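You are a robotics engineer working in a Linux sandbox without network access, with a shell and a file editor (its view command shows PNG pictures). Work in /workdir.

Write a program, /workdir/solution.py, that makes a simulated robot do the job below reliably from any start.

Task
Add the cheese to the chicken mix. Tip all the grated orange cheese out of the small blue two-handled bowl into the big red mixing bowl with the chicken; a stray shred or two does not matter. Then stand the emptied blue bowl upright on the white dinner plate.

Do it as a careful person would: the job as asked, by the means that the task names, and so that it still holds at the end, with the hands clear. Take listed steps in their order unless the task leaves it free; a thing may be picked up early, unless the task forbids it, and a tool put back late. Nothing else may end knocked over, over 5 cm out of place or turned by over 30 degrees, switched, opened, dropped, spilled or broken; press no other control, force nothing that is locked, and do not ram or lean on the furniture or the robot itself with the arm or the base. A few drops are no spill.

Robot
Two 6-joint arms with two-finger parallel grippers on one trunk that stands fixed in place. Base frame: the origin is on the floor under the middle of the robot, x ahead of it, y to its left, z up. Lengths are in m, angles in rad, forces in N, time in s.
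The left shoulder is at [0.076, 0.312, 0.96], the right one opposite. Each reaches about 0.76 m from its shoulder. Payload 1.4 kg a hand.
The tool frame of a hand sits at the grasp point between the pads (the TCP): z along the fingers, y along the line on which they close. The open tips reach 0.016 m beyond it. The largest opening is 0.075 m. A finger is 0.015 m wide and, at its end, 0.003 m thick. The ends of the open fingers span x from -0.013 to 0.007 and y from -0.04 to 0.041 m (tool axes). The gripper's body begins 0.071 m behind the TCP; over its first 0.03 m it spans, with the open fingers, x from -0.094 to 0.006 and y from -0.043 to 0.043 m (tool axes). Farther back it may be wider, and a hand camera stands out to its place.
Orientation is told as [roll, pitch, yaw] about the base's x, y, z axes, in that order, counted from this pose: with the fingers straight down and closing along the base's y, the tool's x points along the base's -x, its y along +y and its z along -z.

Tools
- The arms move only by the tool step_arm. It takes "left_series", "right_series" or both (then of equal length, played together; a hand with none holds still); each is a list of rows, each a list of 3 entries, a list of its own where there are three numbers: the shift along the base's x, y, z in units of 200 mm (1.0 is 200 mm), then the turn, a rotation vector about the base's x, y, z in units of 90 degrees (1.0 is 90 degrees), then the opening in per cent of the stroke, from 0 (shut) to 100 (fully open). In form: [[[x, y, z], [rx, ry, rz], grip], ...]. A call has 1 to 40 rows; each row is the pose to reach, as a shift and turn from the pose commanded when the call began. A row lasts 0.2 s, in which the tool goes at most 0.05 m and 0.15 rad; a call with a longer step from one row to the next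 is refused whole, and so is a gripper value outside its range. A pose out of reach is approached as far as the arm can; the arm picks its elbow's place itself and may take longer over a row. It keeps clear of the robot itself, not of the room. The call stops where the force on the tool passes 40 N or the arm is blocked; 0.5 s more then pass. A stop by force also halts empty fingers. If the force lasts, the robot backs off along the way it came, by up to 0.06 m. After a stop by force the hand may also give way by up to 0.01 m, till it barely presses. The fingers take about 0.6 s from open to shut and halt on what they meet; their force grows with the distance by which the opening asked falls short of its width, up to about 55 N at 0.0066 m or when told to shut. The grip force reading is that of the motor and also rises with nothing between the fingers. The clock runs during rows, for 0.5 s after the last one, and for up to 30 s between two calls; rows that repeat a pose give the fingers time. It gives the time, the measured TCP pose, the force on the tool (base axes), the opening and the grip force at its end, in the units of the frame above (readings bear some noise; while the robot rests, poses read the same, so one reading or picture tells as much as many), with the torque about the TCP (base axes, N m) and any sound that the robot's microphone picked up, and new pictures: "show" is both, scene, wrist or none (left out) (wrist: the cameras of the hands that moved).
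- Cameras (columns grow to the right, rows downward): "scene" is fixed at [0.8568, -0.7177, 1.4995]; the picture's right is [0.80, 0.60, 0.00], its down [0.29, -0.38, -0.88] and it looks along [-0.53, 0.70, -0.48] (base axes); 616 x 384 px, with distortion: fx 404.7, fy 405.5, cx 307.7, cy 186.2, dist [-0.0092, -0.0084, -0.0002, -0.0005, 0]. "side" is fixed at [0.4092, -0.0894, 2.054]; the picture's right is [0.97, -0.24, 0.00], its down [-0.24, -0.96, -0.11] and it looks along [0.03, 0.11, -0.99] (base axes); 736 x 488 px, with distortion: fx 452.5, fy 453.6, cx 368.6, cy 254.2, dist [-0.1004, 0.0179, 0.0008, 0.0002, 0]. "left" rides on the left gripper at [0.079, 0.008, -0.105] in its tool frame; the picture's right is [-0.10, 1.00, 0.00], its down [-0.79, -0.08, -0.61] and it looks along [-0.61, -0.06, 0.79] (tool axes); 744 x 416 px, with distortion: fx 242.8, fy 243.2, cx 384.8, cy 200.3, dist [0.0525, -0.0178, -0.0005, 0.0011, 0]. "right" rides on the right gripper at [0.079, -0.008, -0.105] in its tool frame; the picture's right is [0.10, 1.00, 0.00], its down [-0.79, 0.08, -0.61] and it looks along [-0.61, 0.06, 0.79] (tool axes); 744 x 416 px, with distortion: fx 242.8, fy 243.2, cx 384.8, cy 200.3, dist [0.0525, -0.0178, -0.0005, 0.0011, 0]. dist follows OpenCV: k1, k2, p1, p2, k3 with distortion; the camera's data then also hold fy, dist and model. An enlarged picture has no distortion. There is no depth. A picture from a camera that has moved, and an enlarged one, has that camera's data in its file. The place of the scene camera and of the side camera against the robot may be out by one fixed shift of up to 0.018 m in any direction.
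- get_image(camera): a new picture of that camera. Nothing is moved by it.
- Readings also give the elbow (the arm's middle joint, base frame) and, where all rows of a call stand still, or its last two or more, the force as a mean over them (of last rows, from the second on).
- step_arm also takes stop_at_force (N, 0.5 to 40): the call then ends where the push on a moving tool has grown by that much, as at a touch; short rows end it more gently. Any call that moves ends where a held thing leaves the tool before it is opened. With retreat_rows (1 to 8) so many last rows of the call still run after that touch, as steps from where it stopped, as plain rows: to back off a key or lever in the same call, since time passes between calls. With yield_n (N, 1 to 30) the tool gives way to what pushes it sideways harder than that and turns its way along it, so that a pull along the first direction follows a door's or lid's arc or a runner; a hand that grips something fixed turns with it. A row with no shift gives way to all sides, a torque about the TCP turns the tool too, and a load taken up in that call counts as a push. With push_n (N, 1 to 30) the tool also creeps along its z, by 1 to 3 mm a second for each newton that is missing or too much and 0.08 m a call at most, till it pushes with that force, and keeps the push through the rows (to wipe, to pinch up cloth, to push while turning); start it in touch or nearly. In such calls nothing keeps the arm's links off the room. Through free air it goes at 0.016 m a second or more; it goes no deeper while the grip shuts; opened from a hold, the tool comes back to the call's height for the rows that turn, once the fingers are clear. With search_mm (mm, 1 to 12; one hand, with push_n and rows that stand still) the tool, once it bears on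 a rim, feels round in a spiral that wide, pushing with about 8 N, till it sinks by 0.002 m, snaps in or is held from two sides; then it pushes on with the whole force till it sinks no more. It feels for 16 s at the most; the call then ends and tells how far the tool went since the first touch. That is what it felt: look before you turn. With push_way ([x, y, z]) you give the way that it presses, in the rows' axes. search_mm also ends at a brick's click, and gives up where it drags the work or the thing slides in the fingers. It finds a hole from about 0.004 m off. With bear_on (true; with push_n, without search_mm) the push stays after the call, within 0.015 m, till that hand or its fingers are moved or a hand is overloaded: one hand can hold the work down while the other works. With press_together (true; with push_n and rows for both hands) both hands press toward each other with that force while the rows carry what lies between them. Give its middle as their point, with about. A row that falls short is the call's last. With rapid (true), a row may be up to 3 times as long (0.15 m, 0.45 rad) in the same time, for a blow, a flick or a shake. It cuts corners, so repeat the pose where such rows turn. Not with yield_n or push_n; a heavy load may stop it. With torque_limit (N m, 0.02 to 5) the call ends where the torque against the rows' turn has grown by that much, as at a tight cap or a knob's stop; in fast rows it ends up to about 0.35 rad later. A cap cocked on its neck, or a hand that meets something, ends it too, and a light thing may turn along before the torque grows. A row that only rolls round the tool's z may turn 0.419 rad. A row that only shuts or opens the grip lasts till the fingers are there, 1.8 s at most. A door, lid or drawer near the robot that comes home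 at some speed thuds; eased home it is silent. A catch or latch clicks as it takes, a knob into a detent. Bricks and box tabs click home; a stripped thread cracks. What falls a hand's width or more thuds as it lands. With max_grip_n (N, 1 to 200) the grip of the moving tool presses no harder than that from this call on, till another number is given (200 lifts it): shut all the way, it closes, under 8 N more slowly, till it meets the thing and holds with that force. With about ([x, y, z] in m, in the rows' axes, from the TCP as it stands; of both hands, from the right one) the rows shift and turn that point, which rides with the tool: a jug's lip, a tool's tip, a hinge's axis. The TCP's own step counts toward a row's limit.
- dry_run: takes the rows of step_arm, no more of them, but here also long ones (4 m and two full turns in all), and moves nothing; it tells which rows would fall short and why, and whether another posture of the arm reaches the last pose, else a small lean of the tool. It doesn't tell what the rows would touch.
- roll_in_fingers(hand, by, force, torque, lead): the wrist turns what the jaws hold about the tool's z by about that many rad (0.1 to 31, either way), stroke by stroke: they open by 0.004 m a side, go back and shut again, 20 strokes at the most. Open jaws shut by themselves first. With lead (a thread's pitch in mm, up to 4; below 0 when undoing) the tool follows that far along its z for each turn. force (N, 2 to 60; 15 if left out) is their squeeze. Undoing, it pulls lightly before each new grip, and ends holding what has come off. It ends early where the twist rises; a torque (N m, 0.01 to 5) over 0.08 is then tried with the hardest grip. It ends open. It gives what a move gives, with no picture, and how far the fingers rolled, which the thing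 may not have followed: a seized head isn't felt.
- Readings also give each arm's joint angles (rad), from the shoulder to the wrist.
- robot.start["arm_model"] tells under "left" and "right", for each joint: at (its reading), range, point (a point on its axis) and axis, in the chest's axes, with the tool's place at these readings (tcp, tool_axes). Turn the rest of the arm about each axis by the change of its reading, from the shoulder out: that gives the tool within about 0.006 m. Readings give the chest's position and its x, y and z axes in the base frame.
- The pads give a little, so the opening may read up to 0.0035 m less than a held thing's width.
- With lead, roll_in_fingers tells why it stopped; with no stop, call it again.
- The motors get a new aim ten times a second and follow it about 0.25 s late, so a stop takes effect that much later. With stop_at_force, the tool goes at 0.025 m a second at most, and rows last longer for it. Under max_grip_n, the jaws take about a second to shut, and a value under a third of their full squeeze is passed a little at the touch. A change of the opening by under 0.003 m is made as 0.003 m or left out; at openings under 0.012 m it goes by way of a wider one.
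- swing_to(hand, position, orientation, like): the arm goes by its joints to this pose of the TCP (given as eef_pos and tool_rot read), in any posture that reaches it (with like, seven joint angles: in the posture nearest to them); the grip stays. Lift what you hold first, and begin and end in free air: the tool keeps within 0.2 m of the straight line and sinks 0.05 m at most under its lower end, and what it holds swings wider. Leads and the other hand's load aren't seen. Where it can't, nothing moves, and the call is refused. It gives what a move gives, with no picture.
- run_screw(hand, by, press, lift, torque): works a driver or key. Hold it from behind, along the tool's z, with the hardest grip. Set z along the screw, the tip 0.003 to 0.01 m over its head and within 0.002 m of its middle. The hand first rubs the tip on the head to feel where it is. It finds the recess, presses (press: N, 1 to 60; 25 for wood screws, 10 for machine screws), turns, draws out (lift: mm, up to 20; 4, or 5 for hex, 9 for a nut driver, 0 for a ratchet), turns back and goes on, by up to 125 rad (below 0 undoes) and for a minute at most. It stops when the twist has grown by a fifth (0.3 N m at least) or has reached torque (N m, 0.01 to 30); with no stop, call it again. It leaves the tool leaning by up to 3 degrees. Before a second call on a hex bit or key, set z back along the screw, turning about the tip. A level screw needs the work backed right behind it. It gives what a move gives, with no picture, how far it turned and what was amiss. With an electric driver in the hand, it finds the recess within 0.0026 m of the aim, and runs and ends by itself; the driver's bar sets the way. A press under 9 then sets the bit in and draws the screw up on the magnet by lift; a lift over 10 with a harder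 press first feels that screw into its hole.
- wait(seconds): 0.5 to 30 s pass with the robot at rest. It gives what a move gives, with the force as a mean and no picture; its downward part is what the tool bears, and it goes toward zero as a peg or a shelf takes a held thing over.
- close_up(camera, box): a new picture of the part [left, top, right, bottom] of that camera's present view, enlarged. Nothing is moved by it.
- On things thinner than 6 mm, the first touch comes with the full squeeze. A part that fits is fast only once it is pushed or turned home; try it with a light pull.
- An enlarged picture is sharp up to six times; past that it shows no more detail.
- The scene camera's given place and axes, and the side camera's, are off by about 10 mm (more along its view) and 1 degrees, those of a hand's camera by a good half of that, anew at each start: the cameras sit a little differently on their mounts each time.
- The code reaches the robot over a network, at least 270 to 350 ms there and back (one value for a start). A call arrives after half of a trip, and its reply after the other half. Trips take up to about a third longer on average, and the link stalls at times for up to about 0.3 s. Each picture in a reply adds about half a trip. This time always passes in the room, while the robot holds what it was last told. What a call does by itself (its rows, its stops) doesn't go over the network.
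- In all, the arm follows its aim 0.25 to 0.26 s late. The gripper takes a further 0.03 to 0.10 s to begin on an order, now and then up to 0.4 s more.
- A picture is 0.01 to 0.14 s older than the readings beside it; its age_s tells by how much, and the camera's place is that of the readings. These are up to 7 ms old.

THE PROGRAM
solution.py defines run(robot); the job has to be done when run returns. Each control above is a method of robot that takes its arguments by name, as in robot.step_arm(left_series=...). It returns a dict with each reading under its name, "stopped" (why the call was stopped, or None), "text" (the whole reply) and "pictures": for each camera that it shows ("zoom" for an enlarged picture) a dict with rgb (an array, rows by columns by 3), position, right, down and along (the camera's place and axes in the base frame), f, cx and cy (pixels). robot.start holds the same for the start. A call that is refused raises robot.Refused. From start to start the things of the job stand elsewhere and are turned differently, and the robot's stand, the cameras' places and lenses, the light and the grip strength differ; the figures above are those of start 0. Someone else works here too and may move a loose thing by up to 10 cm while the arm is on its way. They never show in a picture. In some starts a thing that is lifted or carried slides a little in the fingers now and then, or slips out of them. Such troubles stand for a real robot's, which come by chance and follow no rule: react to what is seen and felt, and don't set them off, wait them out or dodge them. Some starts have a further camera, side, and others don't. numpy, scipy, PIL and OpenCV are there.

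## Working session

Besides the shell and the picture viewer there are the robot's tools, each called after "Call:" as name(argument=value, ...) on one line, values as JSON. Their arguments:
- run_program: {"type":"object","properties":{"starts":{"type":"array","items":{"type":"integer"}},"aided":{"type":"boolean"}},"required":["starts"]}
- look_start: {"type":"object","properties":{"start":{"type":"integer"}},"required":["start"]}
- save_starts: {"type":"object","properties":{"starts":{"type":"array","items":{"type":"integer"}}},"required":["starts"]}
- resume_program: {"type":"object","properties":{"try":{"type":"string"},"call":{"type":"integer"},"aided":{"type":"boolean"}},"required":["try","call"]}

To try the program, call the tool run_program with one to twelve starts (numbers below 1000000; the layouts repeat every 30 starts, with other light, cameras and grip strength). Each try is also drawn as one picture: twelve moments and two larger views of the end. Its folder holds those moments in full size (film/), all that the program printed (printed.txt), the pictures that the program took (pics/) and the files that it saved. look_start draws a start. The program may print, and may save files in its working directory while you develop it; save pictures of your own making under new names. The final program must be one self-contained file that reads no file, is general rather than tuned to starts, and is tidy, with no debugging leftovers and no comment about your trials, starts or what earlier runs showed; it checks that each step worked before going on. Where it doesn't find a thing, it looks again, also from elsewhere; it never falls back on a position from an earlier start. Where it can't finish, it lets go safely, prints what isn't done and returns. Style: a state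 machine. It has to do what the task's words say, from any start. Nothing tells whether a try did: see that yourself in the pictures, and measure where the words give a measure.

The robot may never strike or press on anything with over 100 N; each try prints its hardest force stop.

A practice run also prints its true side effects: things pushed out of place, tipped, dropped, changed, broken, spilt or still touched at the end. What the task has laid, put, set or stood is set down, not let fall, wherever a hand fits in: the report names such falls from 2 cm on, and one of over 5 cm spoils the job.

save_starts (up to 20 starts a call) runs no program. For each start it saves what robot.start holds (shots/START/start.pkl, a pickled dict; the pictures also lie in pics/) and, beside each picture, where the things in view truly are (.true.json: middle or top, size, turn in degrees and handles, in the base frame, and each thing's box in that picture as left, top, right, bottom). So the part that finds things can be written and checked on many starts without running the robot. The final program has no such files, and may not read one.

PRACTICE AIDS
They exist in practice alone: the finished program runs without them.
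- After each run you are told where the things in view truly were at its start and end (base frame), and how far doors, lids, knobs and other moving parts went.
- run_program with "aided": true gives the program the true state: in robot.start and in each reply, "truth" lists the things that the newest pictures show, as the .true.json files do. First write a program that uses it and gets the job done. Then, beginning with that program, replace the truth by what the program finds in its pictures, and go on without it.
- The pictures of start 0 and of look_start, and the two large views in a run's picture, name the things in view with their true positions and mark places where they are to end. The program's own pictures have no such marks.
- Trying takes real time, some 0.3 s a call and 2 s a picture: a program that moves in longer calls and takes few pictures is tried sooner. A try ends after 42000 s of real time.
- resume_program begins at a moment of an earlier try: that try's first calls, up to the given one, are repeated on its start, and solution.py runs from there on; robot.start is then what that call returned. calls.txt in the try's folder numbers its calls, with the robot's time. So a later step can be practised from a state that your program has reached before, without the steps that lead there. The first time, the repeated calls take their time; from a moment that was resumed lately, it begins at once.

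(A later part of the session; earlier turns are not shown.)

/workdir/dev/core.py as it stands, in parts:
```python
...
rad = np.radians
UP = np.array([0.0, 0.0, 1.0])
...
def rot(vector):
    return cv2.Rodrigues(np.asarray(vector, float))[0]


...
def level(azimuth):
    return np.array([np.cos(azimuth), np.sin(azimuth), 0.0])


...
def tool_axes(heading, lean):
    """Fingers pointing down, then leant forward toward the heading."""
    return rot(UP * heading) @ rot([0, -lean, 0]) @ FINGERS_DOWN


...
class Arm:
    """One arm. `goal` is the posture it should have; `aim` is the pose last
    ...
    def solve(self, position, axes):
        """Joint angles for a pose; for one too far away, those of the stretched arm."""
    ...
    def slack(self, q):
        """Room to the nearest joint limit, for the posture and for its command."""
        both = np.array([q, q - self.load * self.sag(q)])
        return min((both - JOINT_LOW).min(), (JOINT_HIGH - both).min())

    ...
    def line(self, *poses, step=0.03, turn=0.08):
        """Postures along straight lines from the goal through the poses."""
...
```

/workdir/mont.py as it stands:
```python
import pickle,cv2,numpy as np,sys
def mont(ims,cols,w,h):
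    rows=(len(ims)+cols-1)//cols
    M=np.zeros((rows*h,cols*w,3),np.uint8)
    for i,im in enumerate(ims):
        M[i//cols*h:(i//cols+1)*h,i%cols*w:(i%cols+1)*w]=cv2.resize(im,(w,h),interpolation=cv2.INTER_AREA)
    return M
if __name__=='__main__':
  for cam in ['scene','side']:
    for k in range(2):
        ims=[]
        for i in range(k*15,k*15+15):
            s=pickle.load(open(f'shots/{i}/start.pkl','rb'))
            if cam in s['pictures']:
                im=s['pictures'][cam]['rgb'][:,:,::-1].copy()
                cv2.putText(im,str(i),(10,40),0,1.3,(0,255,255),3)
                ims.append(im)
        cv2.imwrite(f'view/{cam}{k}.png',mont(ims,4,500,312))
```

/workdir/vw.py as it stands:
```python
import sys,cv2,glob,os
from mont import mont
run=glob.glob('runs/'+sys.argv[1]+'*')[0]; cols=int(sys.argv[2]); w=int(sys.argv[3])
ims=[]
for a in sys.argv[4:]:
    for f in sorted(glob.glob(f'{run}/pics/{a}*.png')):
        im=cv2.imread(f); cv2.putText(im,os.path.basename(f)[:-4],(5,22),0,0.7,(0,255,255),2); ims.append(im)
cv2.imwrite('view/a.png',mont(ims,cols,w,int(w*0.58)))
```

View /workdir/runs/013_start8/film.png

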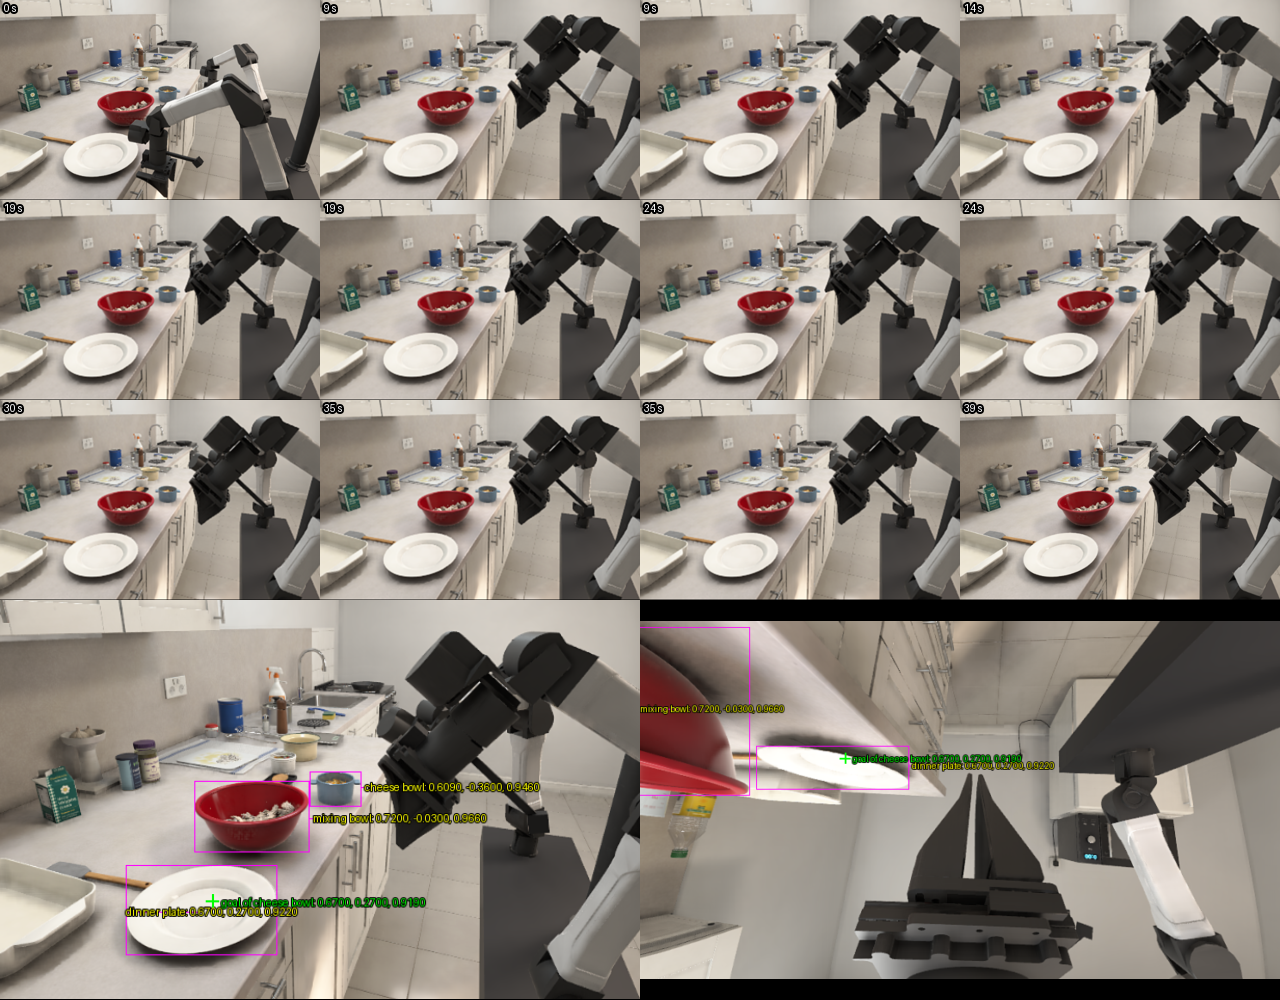

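```bash
cd /workdir; cat > an3.py <<'EOF'
exec(open('/workdir/dev/core.py').read())
import pickle
class R: start=pickle.load(open(f'/workdir/shots/0/start.pkl','rb'))
A=Arm(R,'right');L=Arm(R,'left'); A.load=4.5; L.load=4.5; A.load_at=L.load_at=np.array([0.017,0.057,0.015])
res=[]
for x in [0.28,0.32,0.36,0.40]:
  for y in [-0.04,0,0.04]:
    for z in [1.06,1.09,1.12,1.15]:
      best=None
      for hr in range(60,125,10):
        for ll in [42,50]:
          C=np.array([x,y,z]); h=rad(hr); s=[]
          for dz in (0,0.05):
            s.append(A.slack(A.solve(C+0.057*level(h-np.pi/2)+(dz-0.022)*UP-dz*0.6*level(h),tool_axes(h,rad(42)))))
            for sep in (165,195):
              hl=h+rad(sep); s.append(L.slack(L.solve(C+0.057*level(hl-np.pi/2)+(dz*1.2-0.025)*UP-dz*0.6*level(hl),tool_axes(hl,rad(ll)))))
          if best is None or min(s)>best[0]: best=(min(s),hr,ll,np.round(s,2))
      if y==0 or z==1.12: print(x,y,z,'%.2f'%best[0],*best[1:])
EOF
python an3.py
```

```text
0.28 -0.04 1.12 -0.06 90 42 [ 0.25  0.34  0.59 -0.06  0.    0.32]
0.28 0 1.06 0.31 90 50 [0.56 0.65 0.99 0.31 0.32 0.73]
0.28 0 1.09 0.17 90 50 [0.43 0.53 0.88 0.17 0.19 0.62]
0.28 0 1.12 -0.01 90 50 [ 0.29  0.42  0.77 -0.01  0.06  0.5 ]
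0.28 0 1.15 -0.33 90 42 [ 0.13  0.15  0.45 -0.33 -0.24  0.16]
0.28 0.04 1.12 -0.09 90 50 [ 0.3   0.29  0.71 -0.01 -0.09  0.44]
0.32 -0.04 1.12 -0.22 90 42 [ 0.16  0.26  0.57 -0.22 -0.12  0.29]
0.32 0 1.06 0.22 90 50 [0.48 0.58 0.99 0.22 0.23 0.73]
0.32 0 1.09 0.05 90 50 [0.34 0.46 0.88 0.05 0.1  0.61]
0.32 0 1.12 -0.28 90 42 [ 0.19  0.21  0.56 -0.28 -0.16  0.28]
0.32 0 1.15 -0.32 90 50 [-0.04  0.2   0.64 -0.32 -0.22  0.35]
0.32 0.04 1.12 -0.20 90 50 [ 0.17  0.21  0.71 -0.2  -0.18  0.42]
0.36 -0.04 1.12 -0.35 90 50 [ 0.01  0.32  0.76 -0.35 -0.09  0.49]
0.36 0 1.06 0.08 90 50 [0.37 0.49 0.98 0.08 0.14 0.71]
0.36 0 1.09 -0.22 90 42 [ 0.21  0.26  0.65 -0.22 -0.1   0.38]
0.36 0 1.12 -0.26 90 50 [-0.03  0.24  0.74 -0.26 -0.17  0.46]
0.36 0 1.15 -0.39 100 50 [-0.27  0.33  0.68 -0.39 -0.06  0.4 ]
0.36 0.04 1.12 -0.27 100 42 [-0.15  0.24  0.57 -0.27 -0.12  0.29]
0.4 -0.04 1.12 -0.36 90 50 [-0.2   0.19  0.72 -0.32 -0.36  0.44]
0.4 0 1.06 -0.16 90 42 [ 0.2   0.29  0.73 -0.16 -0.06  0.47]
0.4 0 1.09 -0.21 90 50 [-0.13  0.26  0.82 -0.21 -0.14  0.55]
0.4 0 1.12 -0.35 100 42 [-0.22  0.21  0.54 -0.35 -0.24  0.26]
0.4 0 1.15 -0.38 100 50 [-0.26  0.24  0.65 -0.38 -0.34  0.36]
0.4 0.04 1.12 -0.26 100 42 [-0.14  0.16  0.54 -0.26 -0.26  0.26]
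```

```bash
cd /workdir; cat > an3.py <<'EOF'
exec(open('/workdir/dev/core.py').read())
import pickle
class R: start=pickle.load(open(f'/workdir/shots/0/start.pkl','rb'))
A=Arm(R,'right');L=Arm(R,'left'); A.load=4.5; L.load=4.5; A.load_at=L.load_at=np.array([0.017,0.057,0.015])
res=[]
for x in [0.22,0.25,0.28,0.32]:
    for z in [1.07,1.10,1.13]:
     for tilt in [0,20,35]:
      best=None; M=rot([0,-rad(tilt),0])
      for y in [-0.03,0,0.03]:
       for hr in range(60,125,10):
        for ll in [45]:
          C=np.array([x,y,z]); h=rad(hr); s=[]
          for dz in (0,0.05):
            s.append(A.slack(A.solve(C+M@(0.057*level(h-np.pi/2)+(dz-0.022)*UP-dz*0.6*level(h)),M@tool_axes(h,rad(42)))))
            for sep in (165,195):
              hl=h+rad(sep); s.append(L.slack(L.solve(C+M@(0.057*level(hl-np.pi/2)+(dz*1.2-0.025)*UP-dz*0.6*level(hl)),M@tool_axes(hl,rad(ll)))))
          if best is None or min(s)>best[0]: best=(min(s),y,hr,ll,np.round(s,2))
      print(x,z,tilt,'%.2f'%best[0],*best[1:])
EOF
python an3.py
```

```text
0.22 1.07 0 0.31 0 90 45 [0.6  0.62 0.84 0.36 0.31 0.58]
0.22 1.07 20 0.55 0 90 45 [0.79 0.82 0.84 0.57 0.55 0.8 ]
0.22 1.07 35 0.70 -0.03 90 45 [0.91 0.85 0.76 0.7  0.76 0.82]
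0.22 1.1 0 0.19 0 90 45 [0.48 0.51 0.73 0.23 0.19 0.46]
0.22 1.1 20 0.44 0 90 45 [0.67 0.71 0.97 0.45 0.44 0.69]
0.22 1.1 35 0.60 0 90 45 [0.83 0.87 0.79 0.63 0.6  0.82]
0.22 1.13 0 0.07 0 90 45 [0.35 0.39 0.61 0.08 0.07 0.34]
0.22 1.13 20 0.33 0 90 45 [0.55 0.59 0.85 0.33 0.33 0.58]
0.22 1.13 35 0.50 0 90 45 [0.71 0.76 0.91 0.51 0.5  0.8 ]
0.25 1.07 0 0.27 -0.03 90 45 [0.53 0.64 0.87 0.27 0.33 0.61]
0.25 1.07 20 0.54 0 90 45 [0.78 0.81 0.86 0.57 0.54 0.84]
0.25 1.07 35 0.72 -0.03 90 45 [0.93 0.88 0.76 0.72 0.78 0.85]
0.25 1.1 0 0.14 0 90 45 [0.44 0.46 0.73 0.18 0.14 0.46]
0.25 1.1 20 0.43 0 90 45 [0.66 0.7  0.98 0.45 0.43 0.73]
0.25 1.1 35 0.63 0 90 45 [0.84 0.89 0.79 0.65 0.63 0.91]
0.25 1.13 0 0.00 0 90 45 [0.31 0.34 0.61 0.01 0.   0.34]
0.25 1.13 20 0.31 0 90 45 [0.54 0.59 0.89 0.31 0.32 0.62]
0.25 1.13 35 0.52 0 90 45 [0.72 0.77 0.91 0.53 0.52 0.87]
0.28 1.07 0 0.22 -0.03 90 45 [0.48 0.59 0.87 0.22 0.28 0.61]
0.28 1.07 20 0.53 0 90 45 [0.77 0.8  0.88 0.56 0.53 0.88]
0.28 1.07 35 0.74 -0.03 90 45 [0.94 0.92 0.78 0.74 0.8  0.85]
0.28 1.1 0 0.08 0 90 45 [0.39 0.41 0.73 0.11 0.08 0.46]
0.28 1.1 20 0.42 0 90 45 [0.64 0.69 1.   0.43 0.42 0.77]
0.28 1.1 35 0.64 0 90 45 [0.85 0.9  0.8  0.66 0.64 0.91]
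0.28 1.13 0 -0.09 0 90 45 [ 0.24  0.29  0.61 -0.09 -0.07  0.33]
0.28 1.13 20 0.29 0 90 45 [0.51 0.57 0.91 0.29 0.3  0.66]
0.28 1.13 35 0.53 0 90 45 [0.73 0.78 0.92 0.53 0.53 0.92]
0.32 1.07 0 0.14 -0.03 90 45 [0.41 0.51 0.85 0.14 0.2  0.6 ]
0.32 1.07 20 0.51 0 90 45 [0.73 0.78 0.94 0.53 0.51 0.91]
0.32 1.07 35 0.76 -0.03 90 45 [0.95 0.97 0.82 0.76 0.81 0.86]
0.32 1.1 0 -0.02 0 90 45 [ 0.29  0.34  0.71 -0.02 -0.01  0.44]
0.32 1.1 20 0.39 0 90 45 [0.61 0.66 1.05 0.4  0.39 0.8 ]
0.32 1.1 35 0.66 0 90 45 [0.84 0.91 0.84 0.66 0.66 0.92]
0.32 1.13 0 -0.25 0.03 90 45 [ 0.1   0.15  0.56 -0.23 -0.25  0.28]
0.32 1.13 20 0.24 0 90 45 [0.47 0.55 0.93 0.24 0.27 0.69]
0.32 1.13 35 0.53 0 90 45 [0.72 0.79 0.96 0.53 0.54 0.98]
```

```bash
cd /workdir; python vw.py 012 3 640 001_r 002_l 004_r 008_r 010_r 018_r 022_r 032_l 037_l 040_l 041_r 047_l
```

```text
(no output)
```

View /workdir/view/a.png

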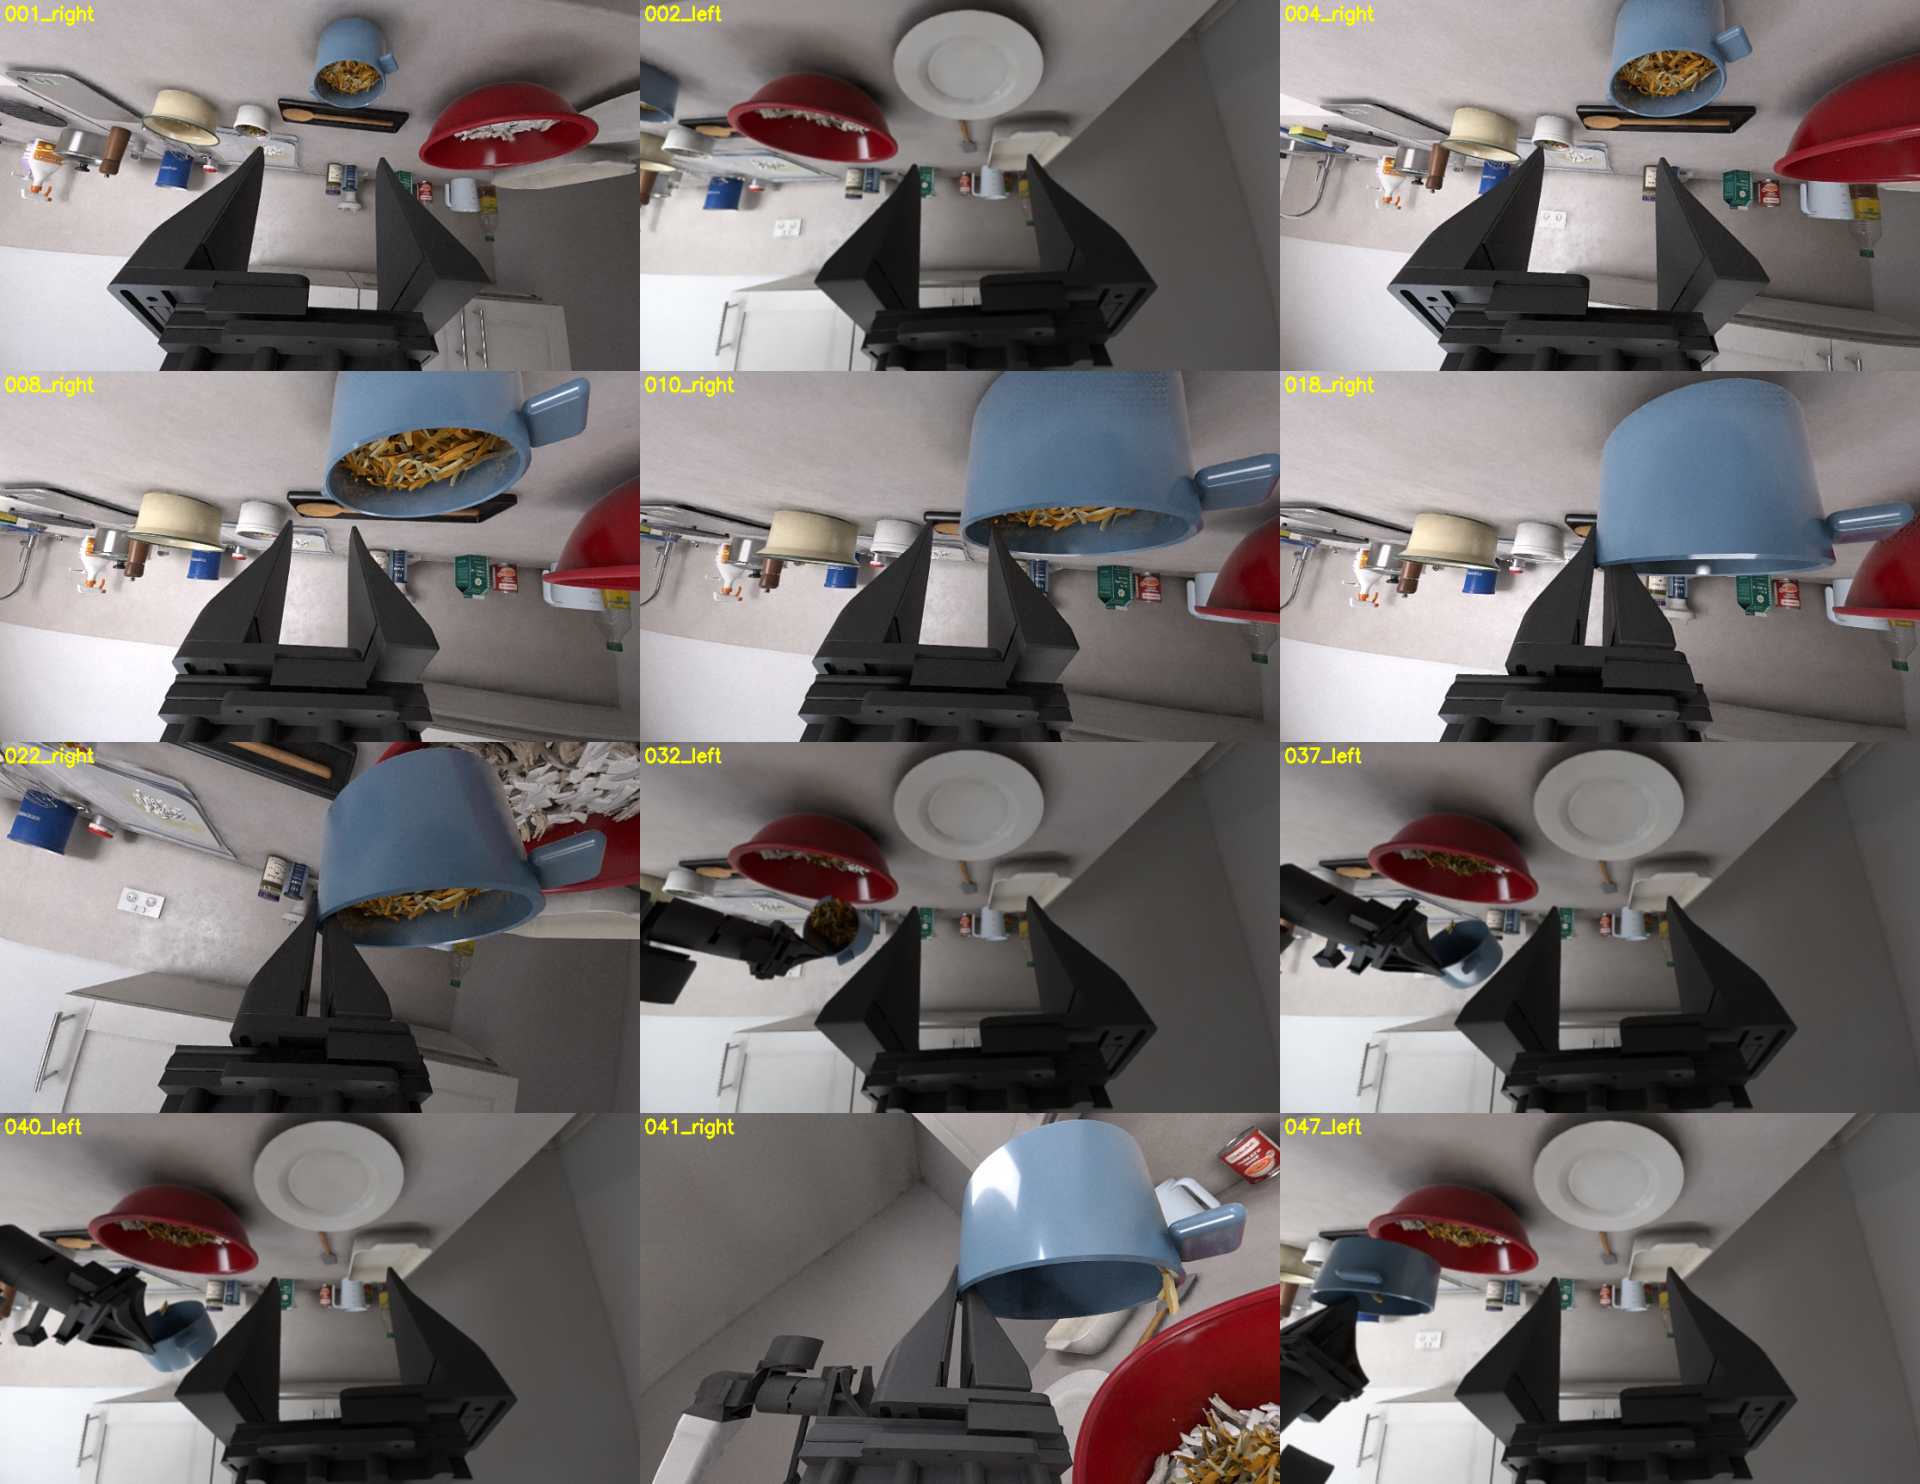

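```bash
cd /workdir; cat > tips.py <<'EOF'
exec(open('/workdir/dev/core.py').read())
import pickle
from mont import mont
ims=[]
for i in range(12):
    class R: start=pickle.load(open(f'/workdir/shots/{i}/start.pkl','rb'))
    for s in ('right','left'):
        a=Arm(R,s); p,X=a.pose; c=R.start['pictures'][s]; C=np.array([c['right'],c['down'],c['along']])
        K=np.array([[c['f'],0,c['cx']],[0,c['fy'],c['cy']],[0,0,1]])
        im=cv2.undistort(c['rgb'],K,np.array(c['dist']))[:,:,::-1]; im=(255*(im/255.)**0.7).astype(np.uint8)
        print(i,s,np.round(X.T@(np.array(c['position'])-p),4),np.round(C@X,3).ravel(),c['f'],c['cx'],c['cy'],c['rgb'].shape)
        uv=[]
        for y in(-1,1):
            for x in (0.007,-0.004):
                d=C@(p+X@[x,y*0.0376,0.016]-c['position']); uv.append((K@d)[:2]/d[2])
        u0=np.mean(uv,0).astype(int)-[110,40]
        cr=cv2.resize(im[u0[1]:u0[1]+100,u0[0]:u0[0]+220],None,fx=2,fy=2)
        for u in uv: cv2.circle(cr,tuple(((u-u0+0.5)*2).astype(int)),2,(0,0,255),-1)
        ims.append(cr)
cv2.imwrite('view/a.png',mont(ims,4,440,200))
EOF
python tips.py | head -8
```

```text
0 right [ 0.0789 -0.0078 -0.1047] [ 0.098  0.995  0.001 -0.788  0.078 -0.611 -0.608  0.059  0.792] 242.8 384.8 200.3 (416, 744, 3)
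0 left [ 0.0786  0.0071 -0.1049] [-0.096  0.995  0.001 -0.787 -0.075 -0.612 -0.609 -0.06   0.791] 242.8 384.8 200.3 (416, 744, 3)
1 right [ 0.0792 -0.0077 -0.1047] [ 0.096  0.995 -0.001 -0.787  0.076 -0.612 -0.609  0.06   0.791] 242.8 384.8 200.3 (416, 744, 3)
1 left [ 0.079   0.007  -0.1049] [-0.096  0.995  0.002 -0.787 -0.075 -0.612 -0.609 -0.06   0.791] 242.8 384.8 200.3 (416, 744, 3)
2 right [ 0.079  -0.008  -0.1047] [ 0.098  0.995  0.002 -0.787  0.079 -0.612 -0.609  0.058  0.791] 242.8 384.8 200.3 (416, 744, 3)
2 left [ 0.0794  0.007  -0.1048] [-0.096  0.995  0.002 -0.788 -0.075 -0.612 -0.609 -0.06   0.791] 242.8 384.8 200.3 (416, 744, 3)
3 right [ 0.0792 -0.0076 -0.1046] [ 0.099  0.995 -0.001 -0.787  0.078 -0.612 -0.609  0.062  0.79 ] 242.8 384.8 200.3 (416, 744, 3)
3 left [ 0.0798  0.008  -0.1048] [-0.095  0.995 -0.002 -0.787 -0.076 -0.612 -0.61  -0.056  0.791] 242.8 384.8 200.3 (416, 744, 3)
```

View /workdir/view/a.png

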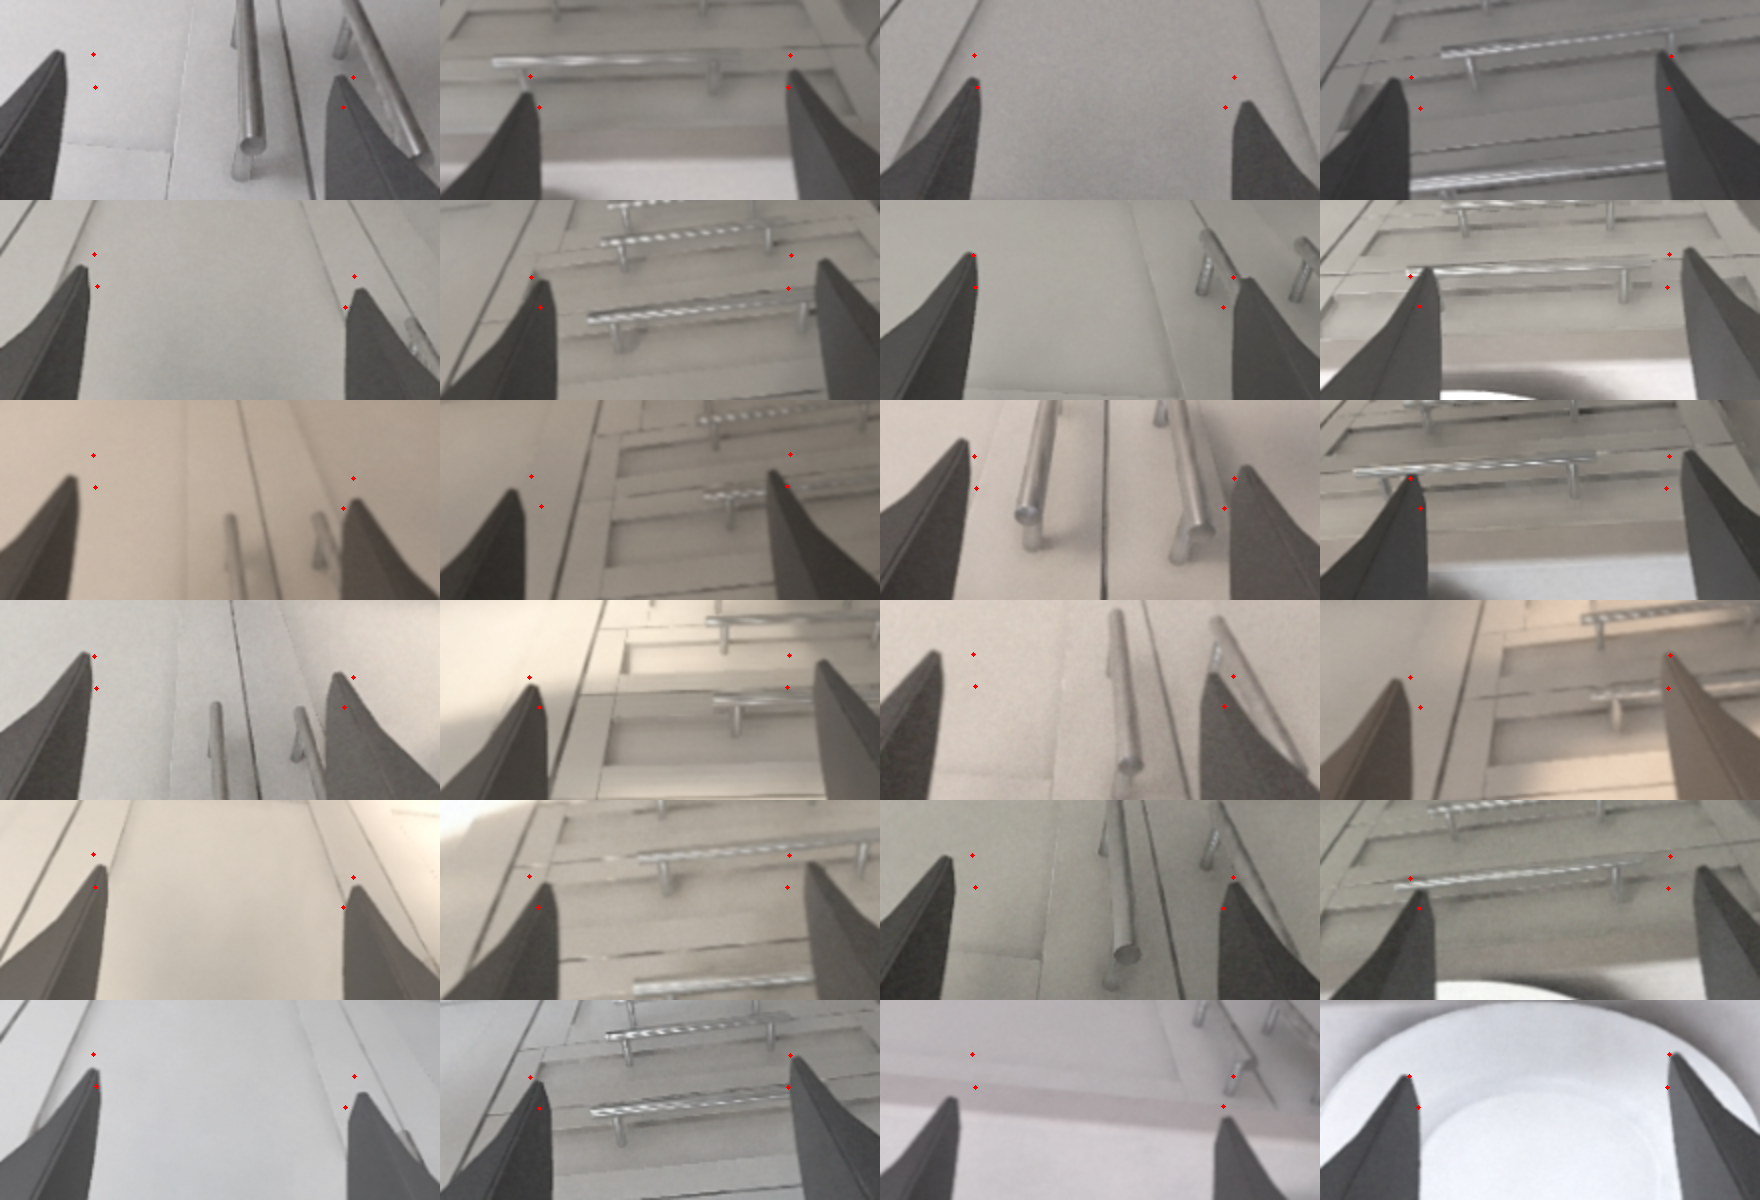

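```bash
cd /workdir; cat > tips2.py <<'EOF'
exec(open('/workdir/dev/core.py').read())
import pickle
from mont import mont
# mean finger image, aligned on the apex
acc={}
rows=[]
for i in range(40):
    class R: start=pickle.load(open(f'/workdir/shots/{i}/start.pkl','rb'))
    for s in ('right','left'):
        a=Arm(R,s); p,X=a.pose; c=R.start['pictures'][s]; C=np.array([c['right'],c['down'],c['along']])
        K=np.array([[c['f'],0,c['cx']],[0,c['fy'],c['cy']],[0,0,1]])
        g=np.log(cv2.undistort(c['rgb'],K,np.array(c['dist'])).astype(np.float32).mean(2)+8)
        out=[]
        for y in(-1,1):
            def pr(P): d=C@(p+X@np.array(P)*1-c['position']); return (K@d)[:2]/d[2]
            u=pr([0.007,y*0.0395,0.016])
            poly=np.array([[0,0],[-2*y,8],[-1*y,26],[19*y,26],[3*y,3]])+40
            m=np.zeros((81,81),np.uint8); cv2.fillPoly(m,[poly.astype(np.int32)],1)
            ring=cv2.dilate(m,np.ones((9,9),np.uint8))-m; ring[64:]=0; m[64:]=0
            k=(ring/ring.sum()-m/m.sum()).astype(np.float32)
            resp=cv2.filter2D(g,-1,k); u0=np.round(u).astype(int)
            w=resp[u0[1]-30:u0[1]+31,u0[0]-25:u0[0]+26]; j=np.unravel_index(w.argmax(),w.shape); t=u0+[j[1]-25,j[0]-30]
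            out+=list(t-u)
            cr=g[t[1]-20:t[1]+60,t[0]-40:t[0]+40]; acc.setdefault((s,y),[]).append((cr-cr[35:42,40+6*y].mean())/(np.median(cr[:15])-cr[35:42,40+6*y].mean()))
        rows.append([s=='right',c['f'],a.opening]+out)
rows=np.array(rows); np.set_printoptions(precision=2,suppress=True)
print(np.unique(rows[:,1]),np.unique(rows[:,2]))
for s in (0,1):
    r=rows[rows[:,0]==s][:,3:]; print(r.mean(0),r.std(0),'dspace',np.round(r[:,2]-r[:,0]),'dv',np.round(r[:,3]-r[:,1]))
ims=[]
for k,v in acc.items():
    im=cv2.resize(np.clip(np.median(v,0)*200+20,0,255).astype(np.uint8),None,fx=6,fy=6,interpolation=cv2.INTER_NEAREST); im=cv2.cvtColor(im,8)
    for gx in range(0,80,10): cv2.line(im,(gx*6+3,0),(gx*6+3,480),(0,255,0),1); cv2.line(im,(0,gx*6+3),(480,gx*6+3),(0,255,0),1)
    ims.append(im)
cv2.imwrite('view/a.png',mont(ims,4,480,480))
EOF
python tips2.py
```

```text
[242.8] [0.07 0.07 0.08 0.08]
[ 2.73 -0.9  -0.51 -0.65] [6.23 6.4  7.45 7.12] dspace [ -6.  -6.   2.  -8.  -8.   1.   6.  -3.  -7.   1. -10.  -4.  -8.  -2.
  -7. -10.  -8.   0.  -6.  -3.  -2.   5.  -7.   2.  -2.  -6.  15.   6.
 -15.  -7.  -3. -11.   2.  -3.  -9.   4.  -3.  -4.  -4.  -8.] dv [-1. -1. -1. -1.  4. -3. -1. -2.  0. -2.  1.  1.  0. -1.  0. -0.  2.  1.
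 -0. -1. -0.  1.  0. -2. -1.  2.  5.  3.  4.  2. -2. -0. -0. -0.  0. -3.
  3.  2.  1. -0.]
[-0.88 -0.37 -4.19 -0.52] [6.29 7.14 6.85 6.24] dspace [  1.  -2.  -1.  -1.   4.   3. -12.  -1. -11.   4.  -5.  -2.   0.  -1.
   0.   2. -13. -13.  -2.  -4.  11. -12.  -2. -12.  -7. -14.  -4.  -2.
  -5.  -3. -14.   3.  -4. -11.   1.  -3.  15. -10.  -7.  -2.] dv [ 2. -0. -1.  0. -1.  2. -1. -1. -3.  2. -2. -1. -2.  4.  2.  1. -2. -1.
 -1.  2.  1. -2.  2.  0. -3. -2.  1.  0.  0.  1. -2.  1.  1. -1. -4. -0.
  0. -2. -2.  2.]
```

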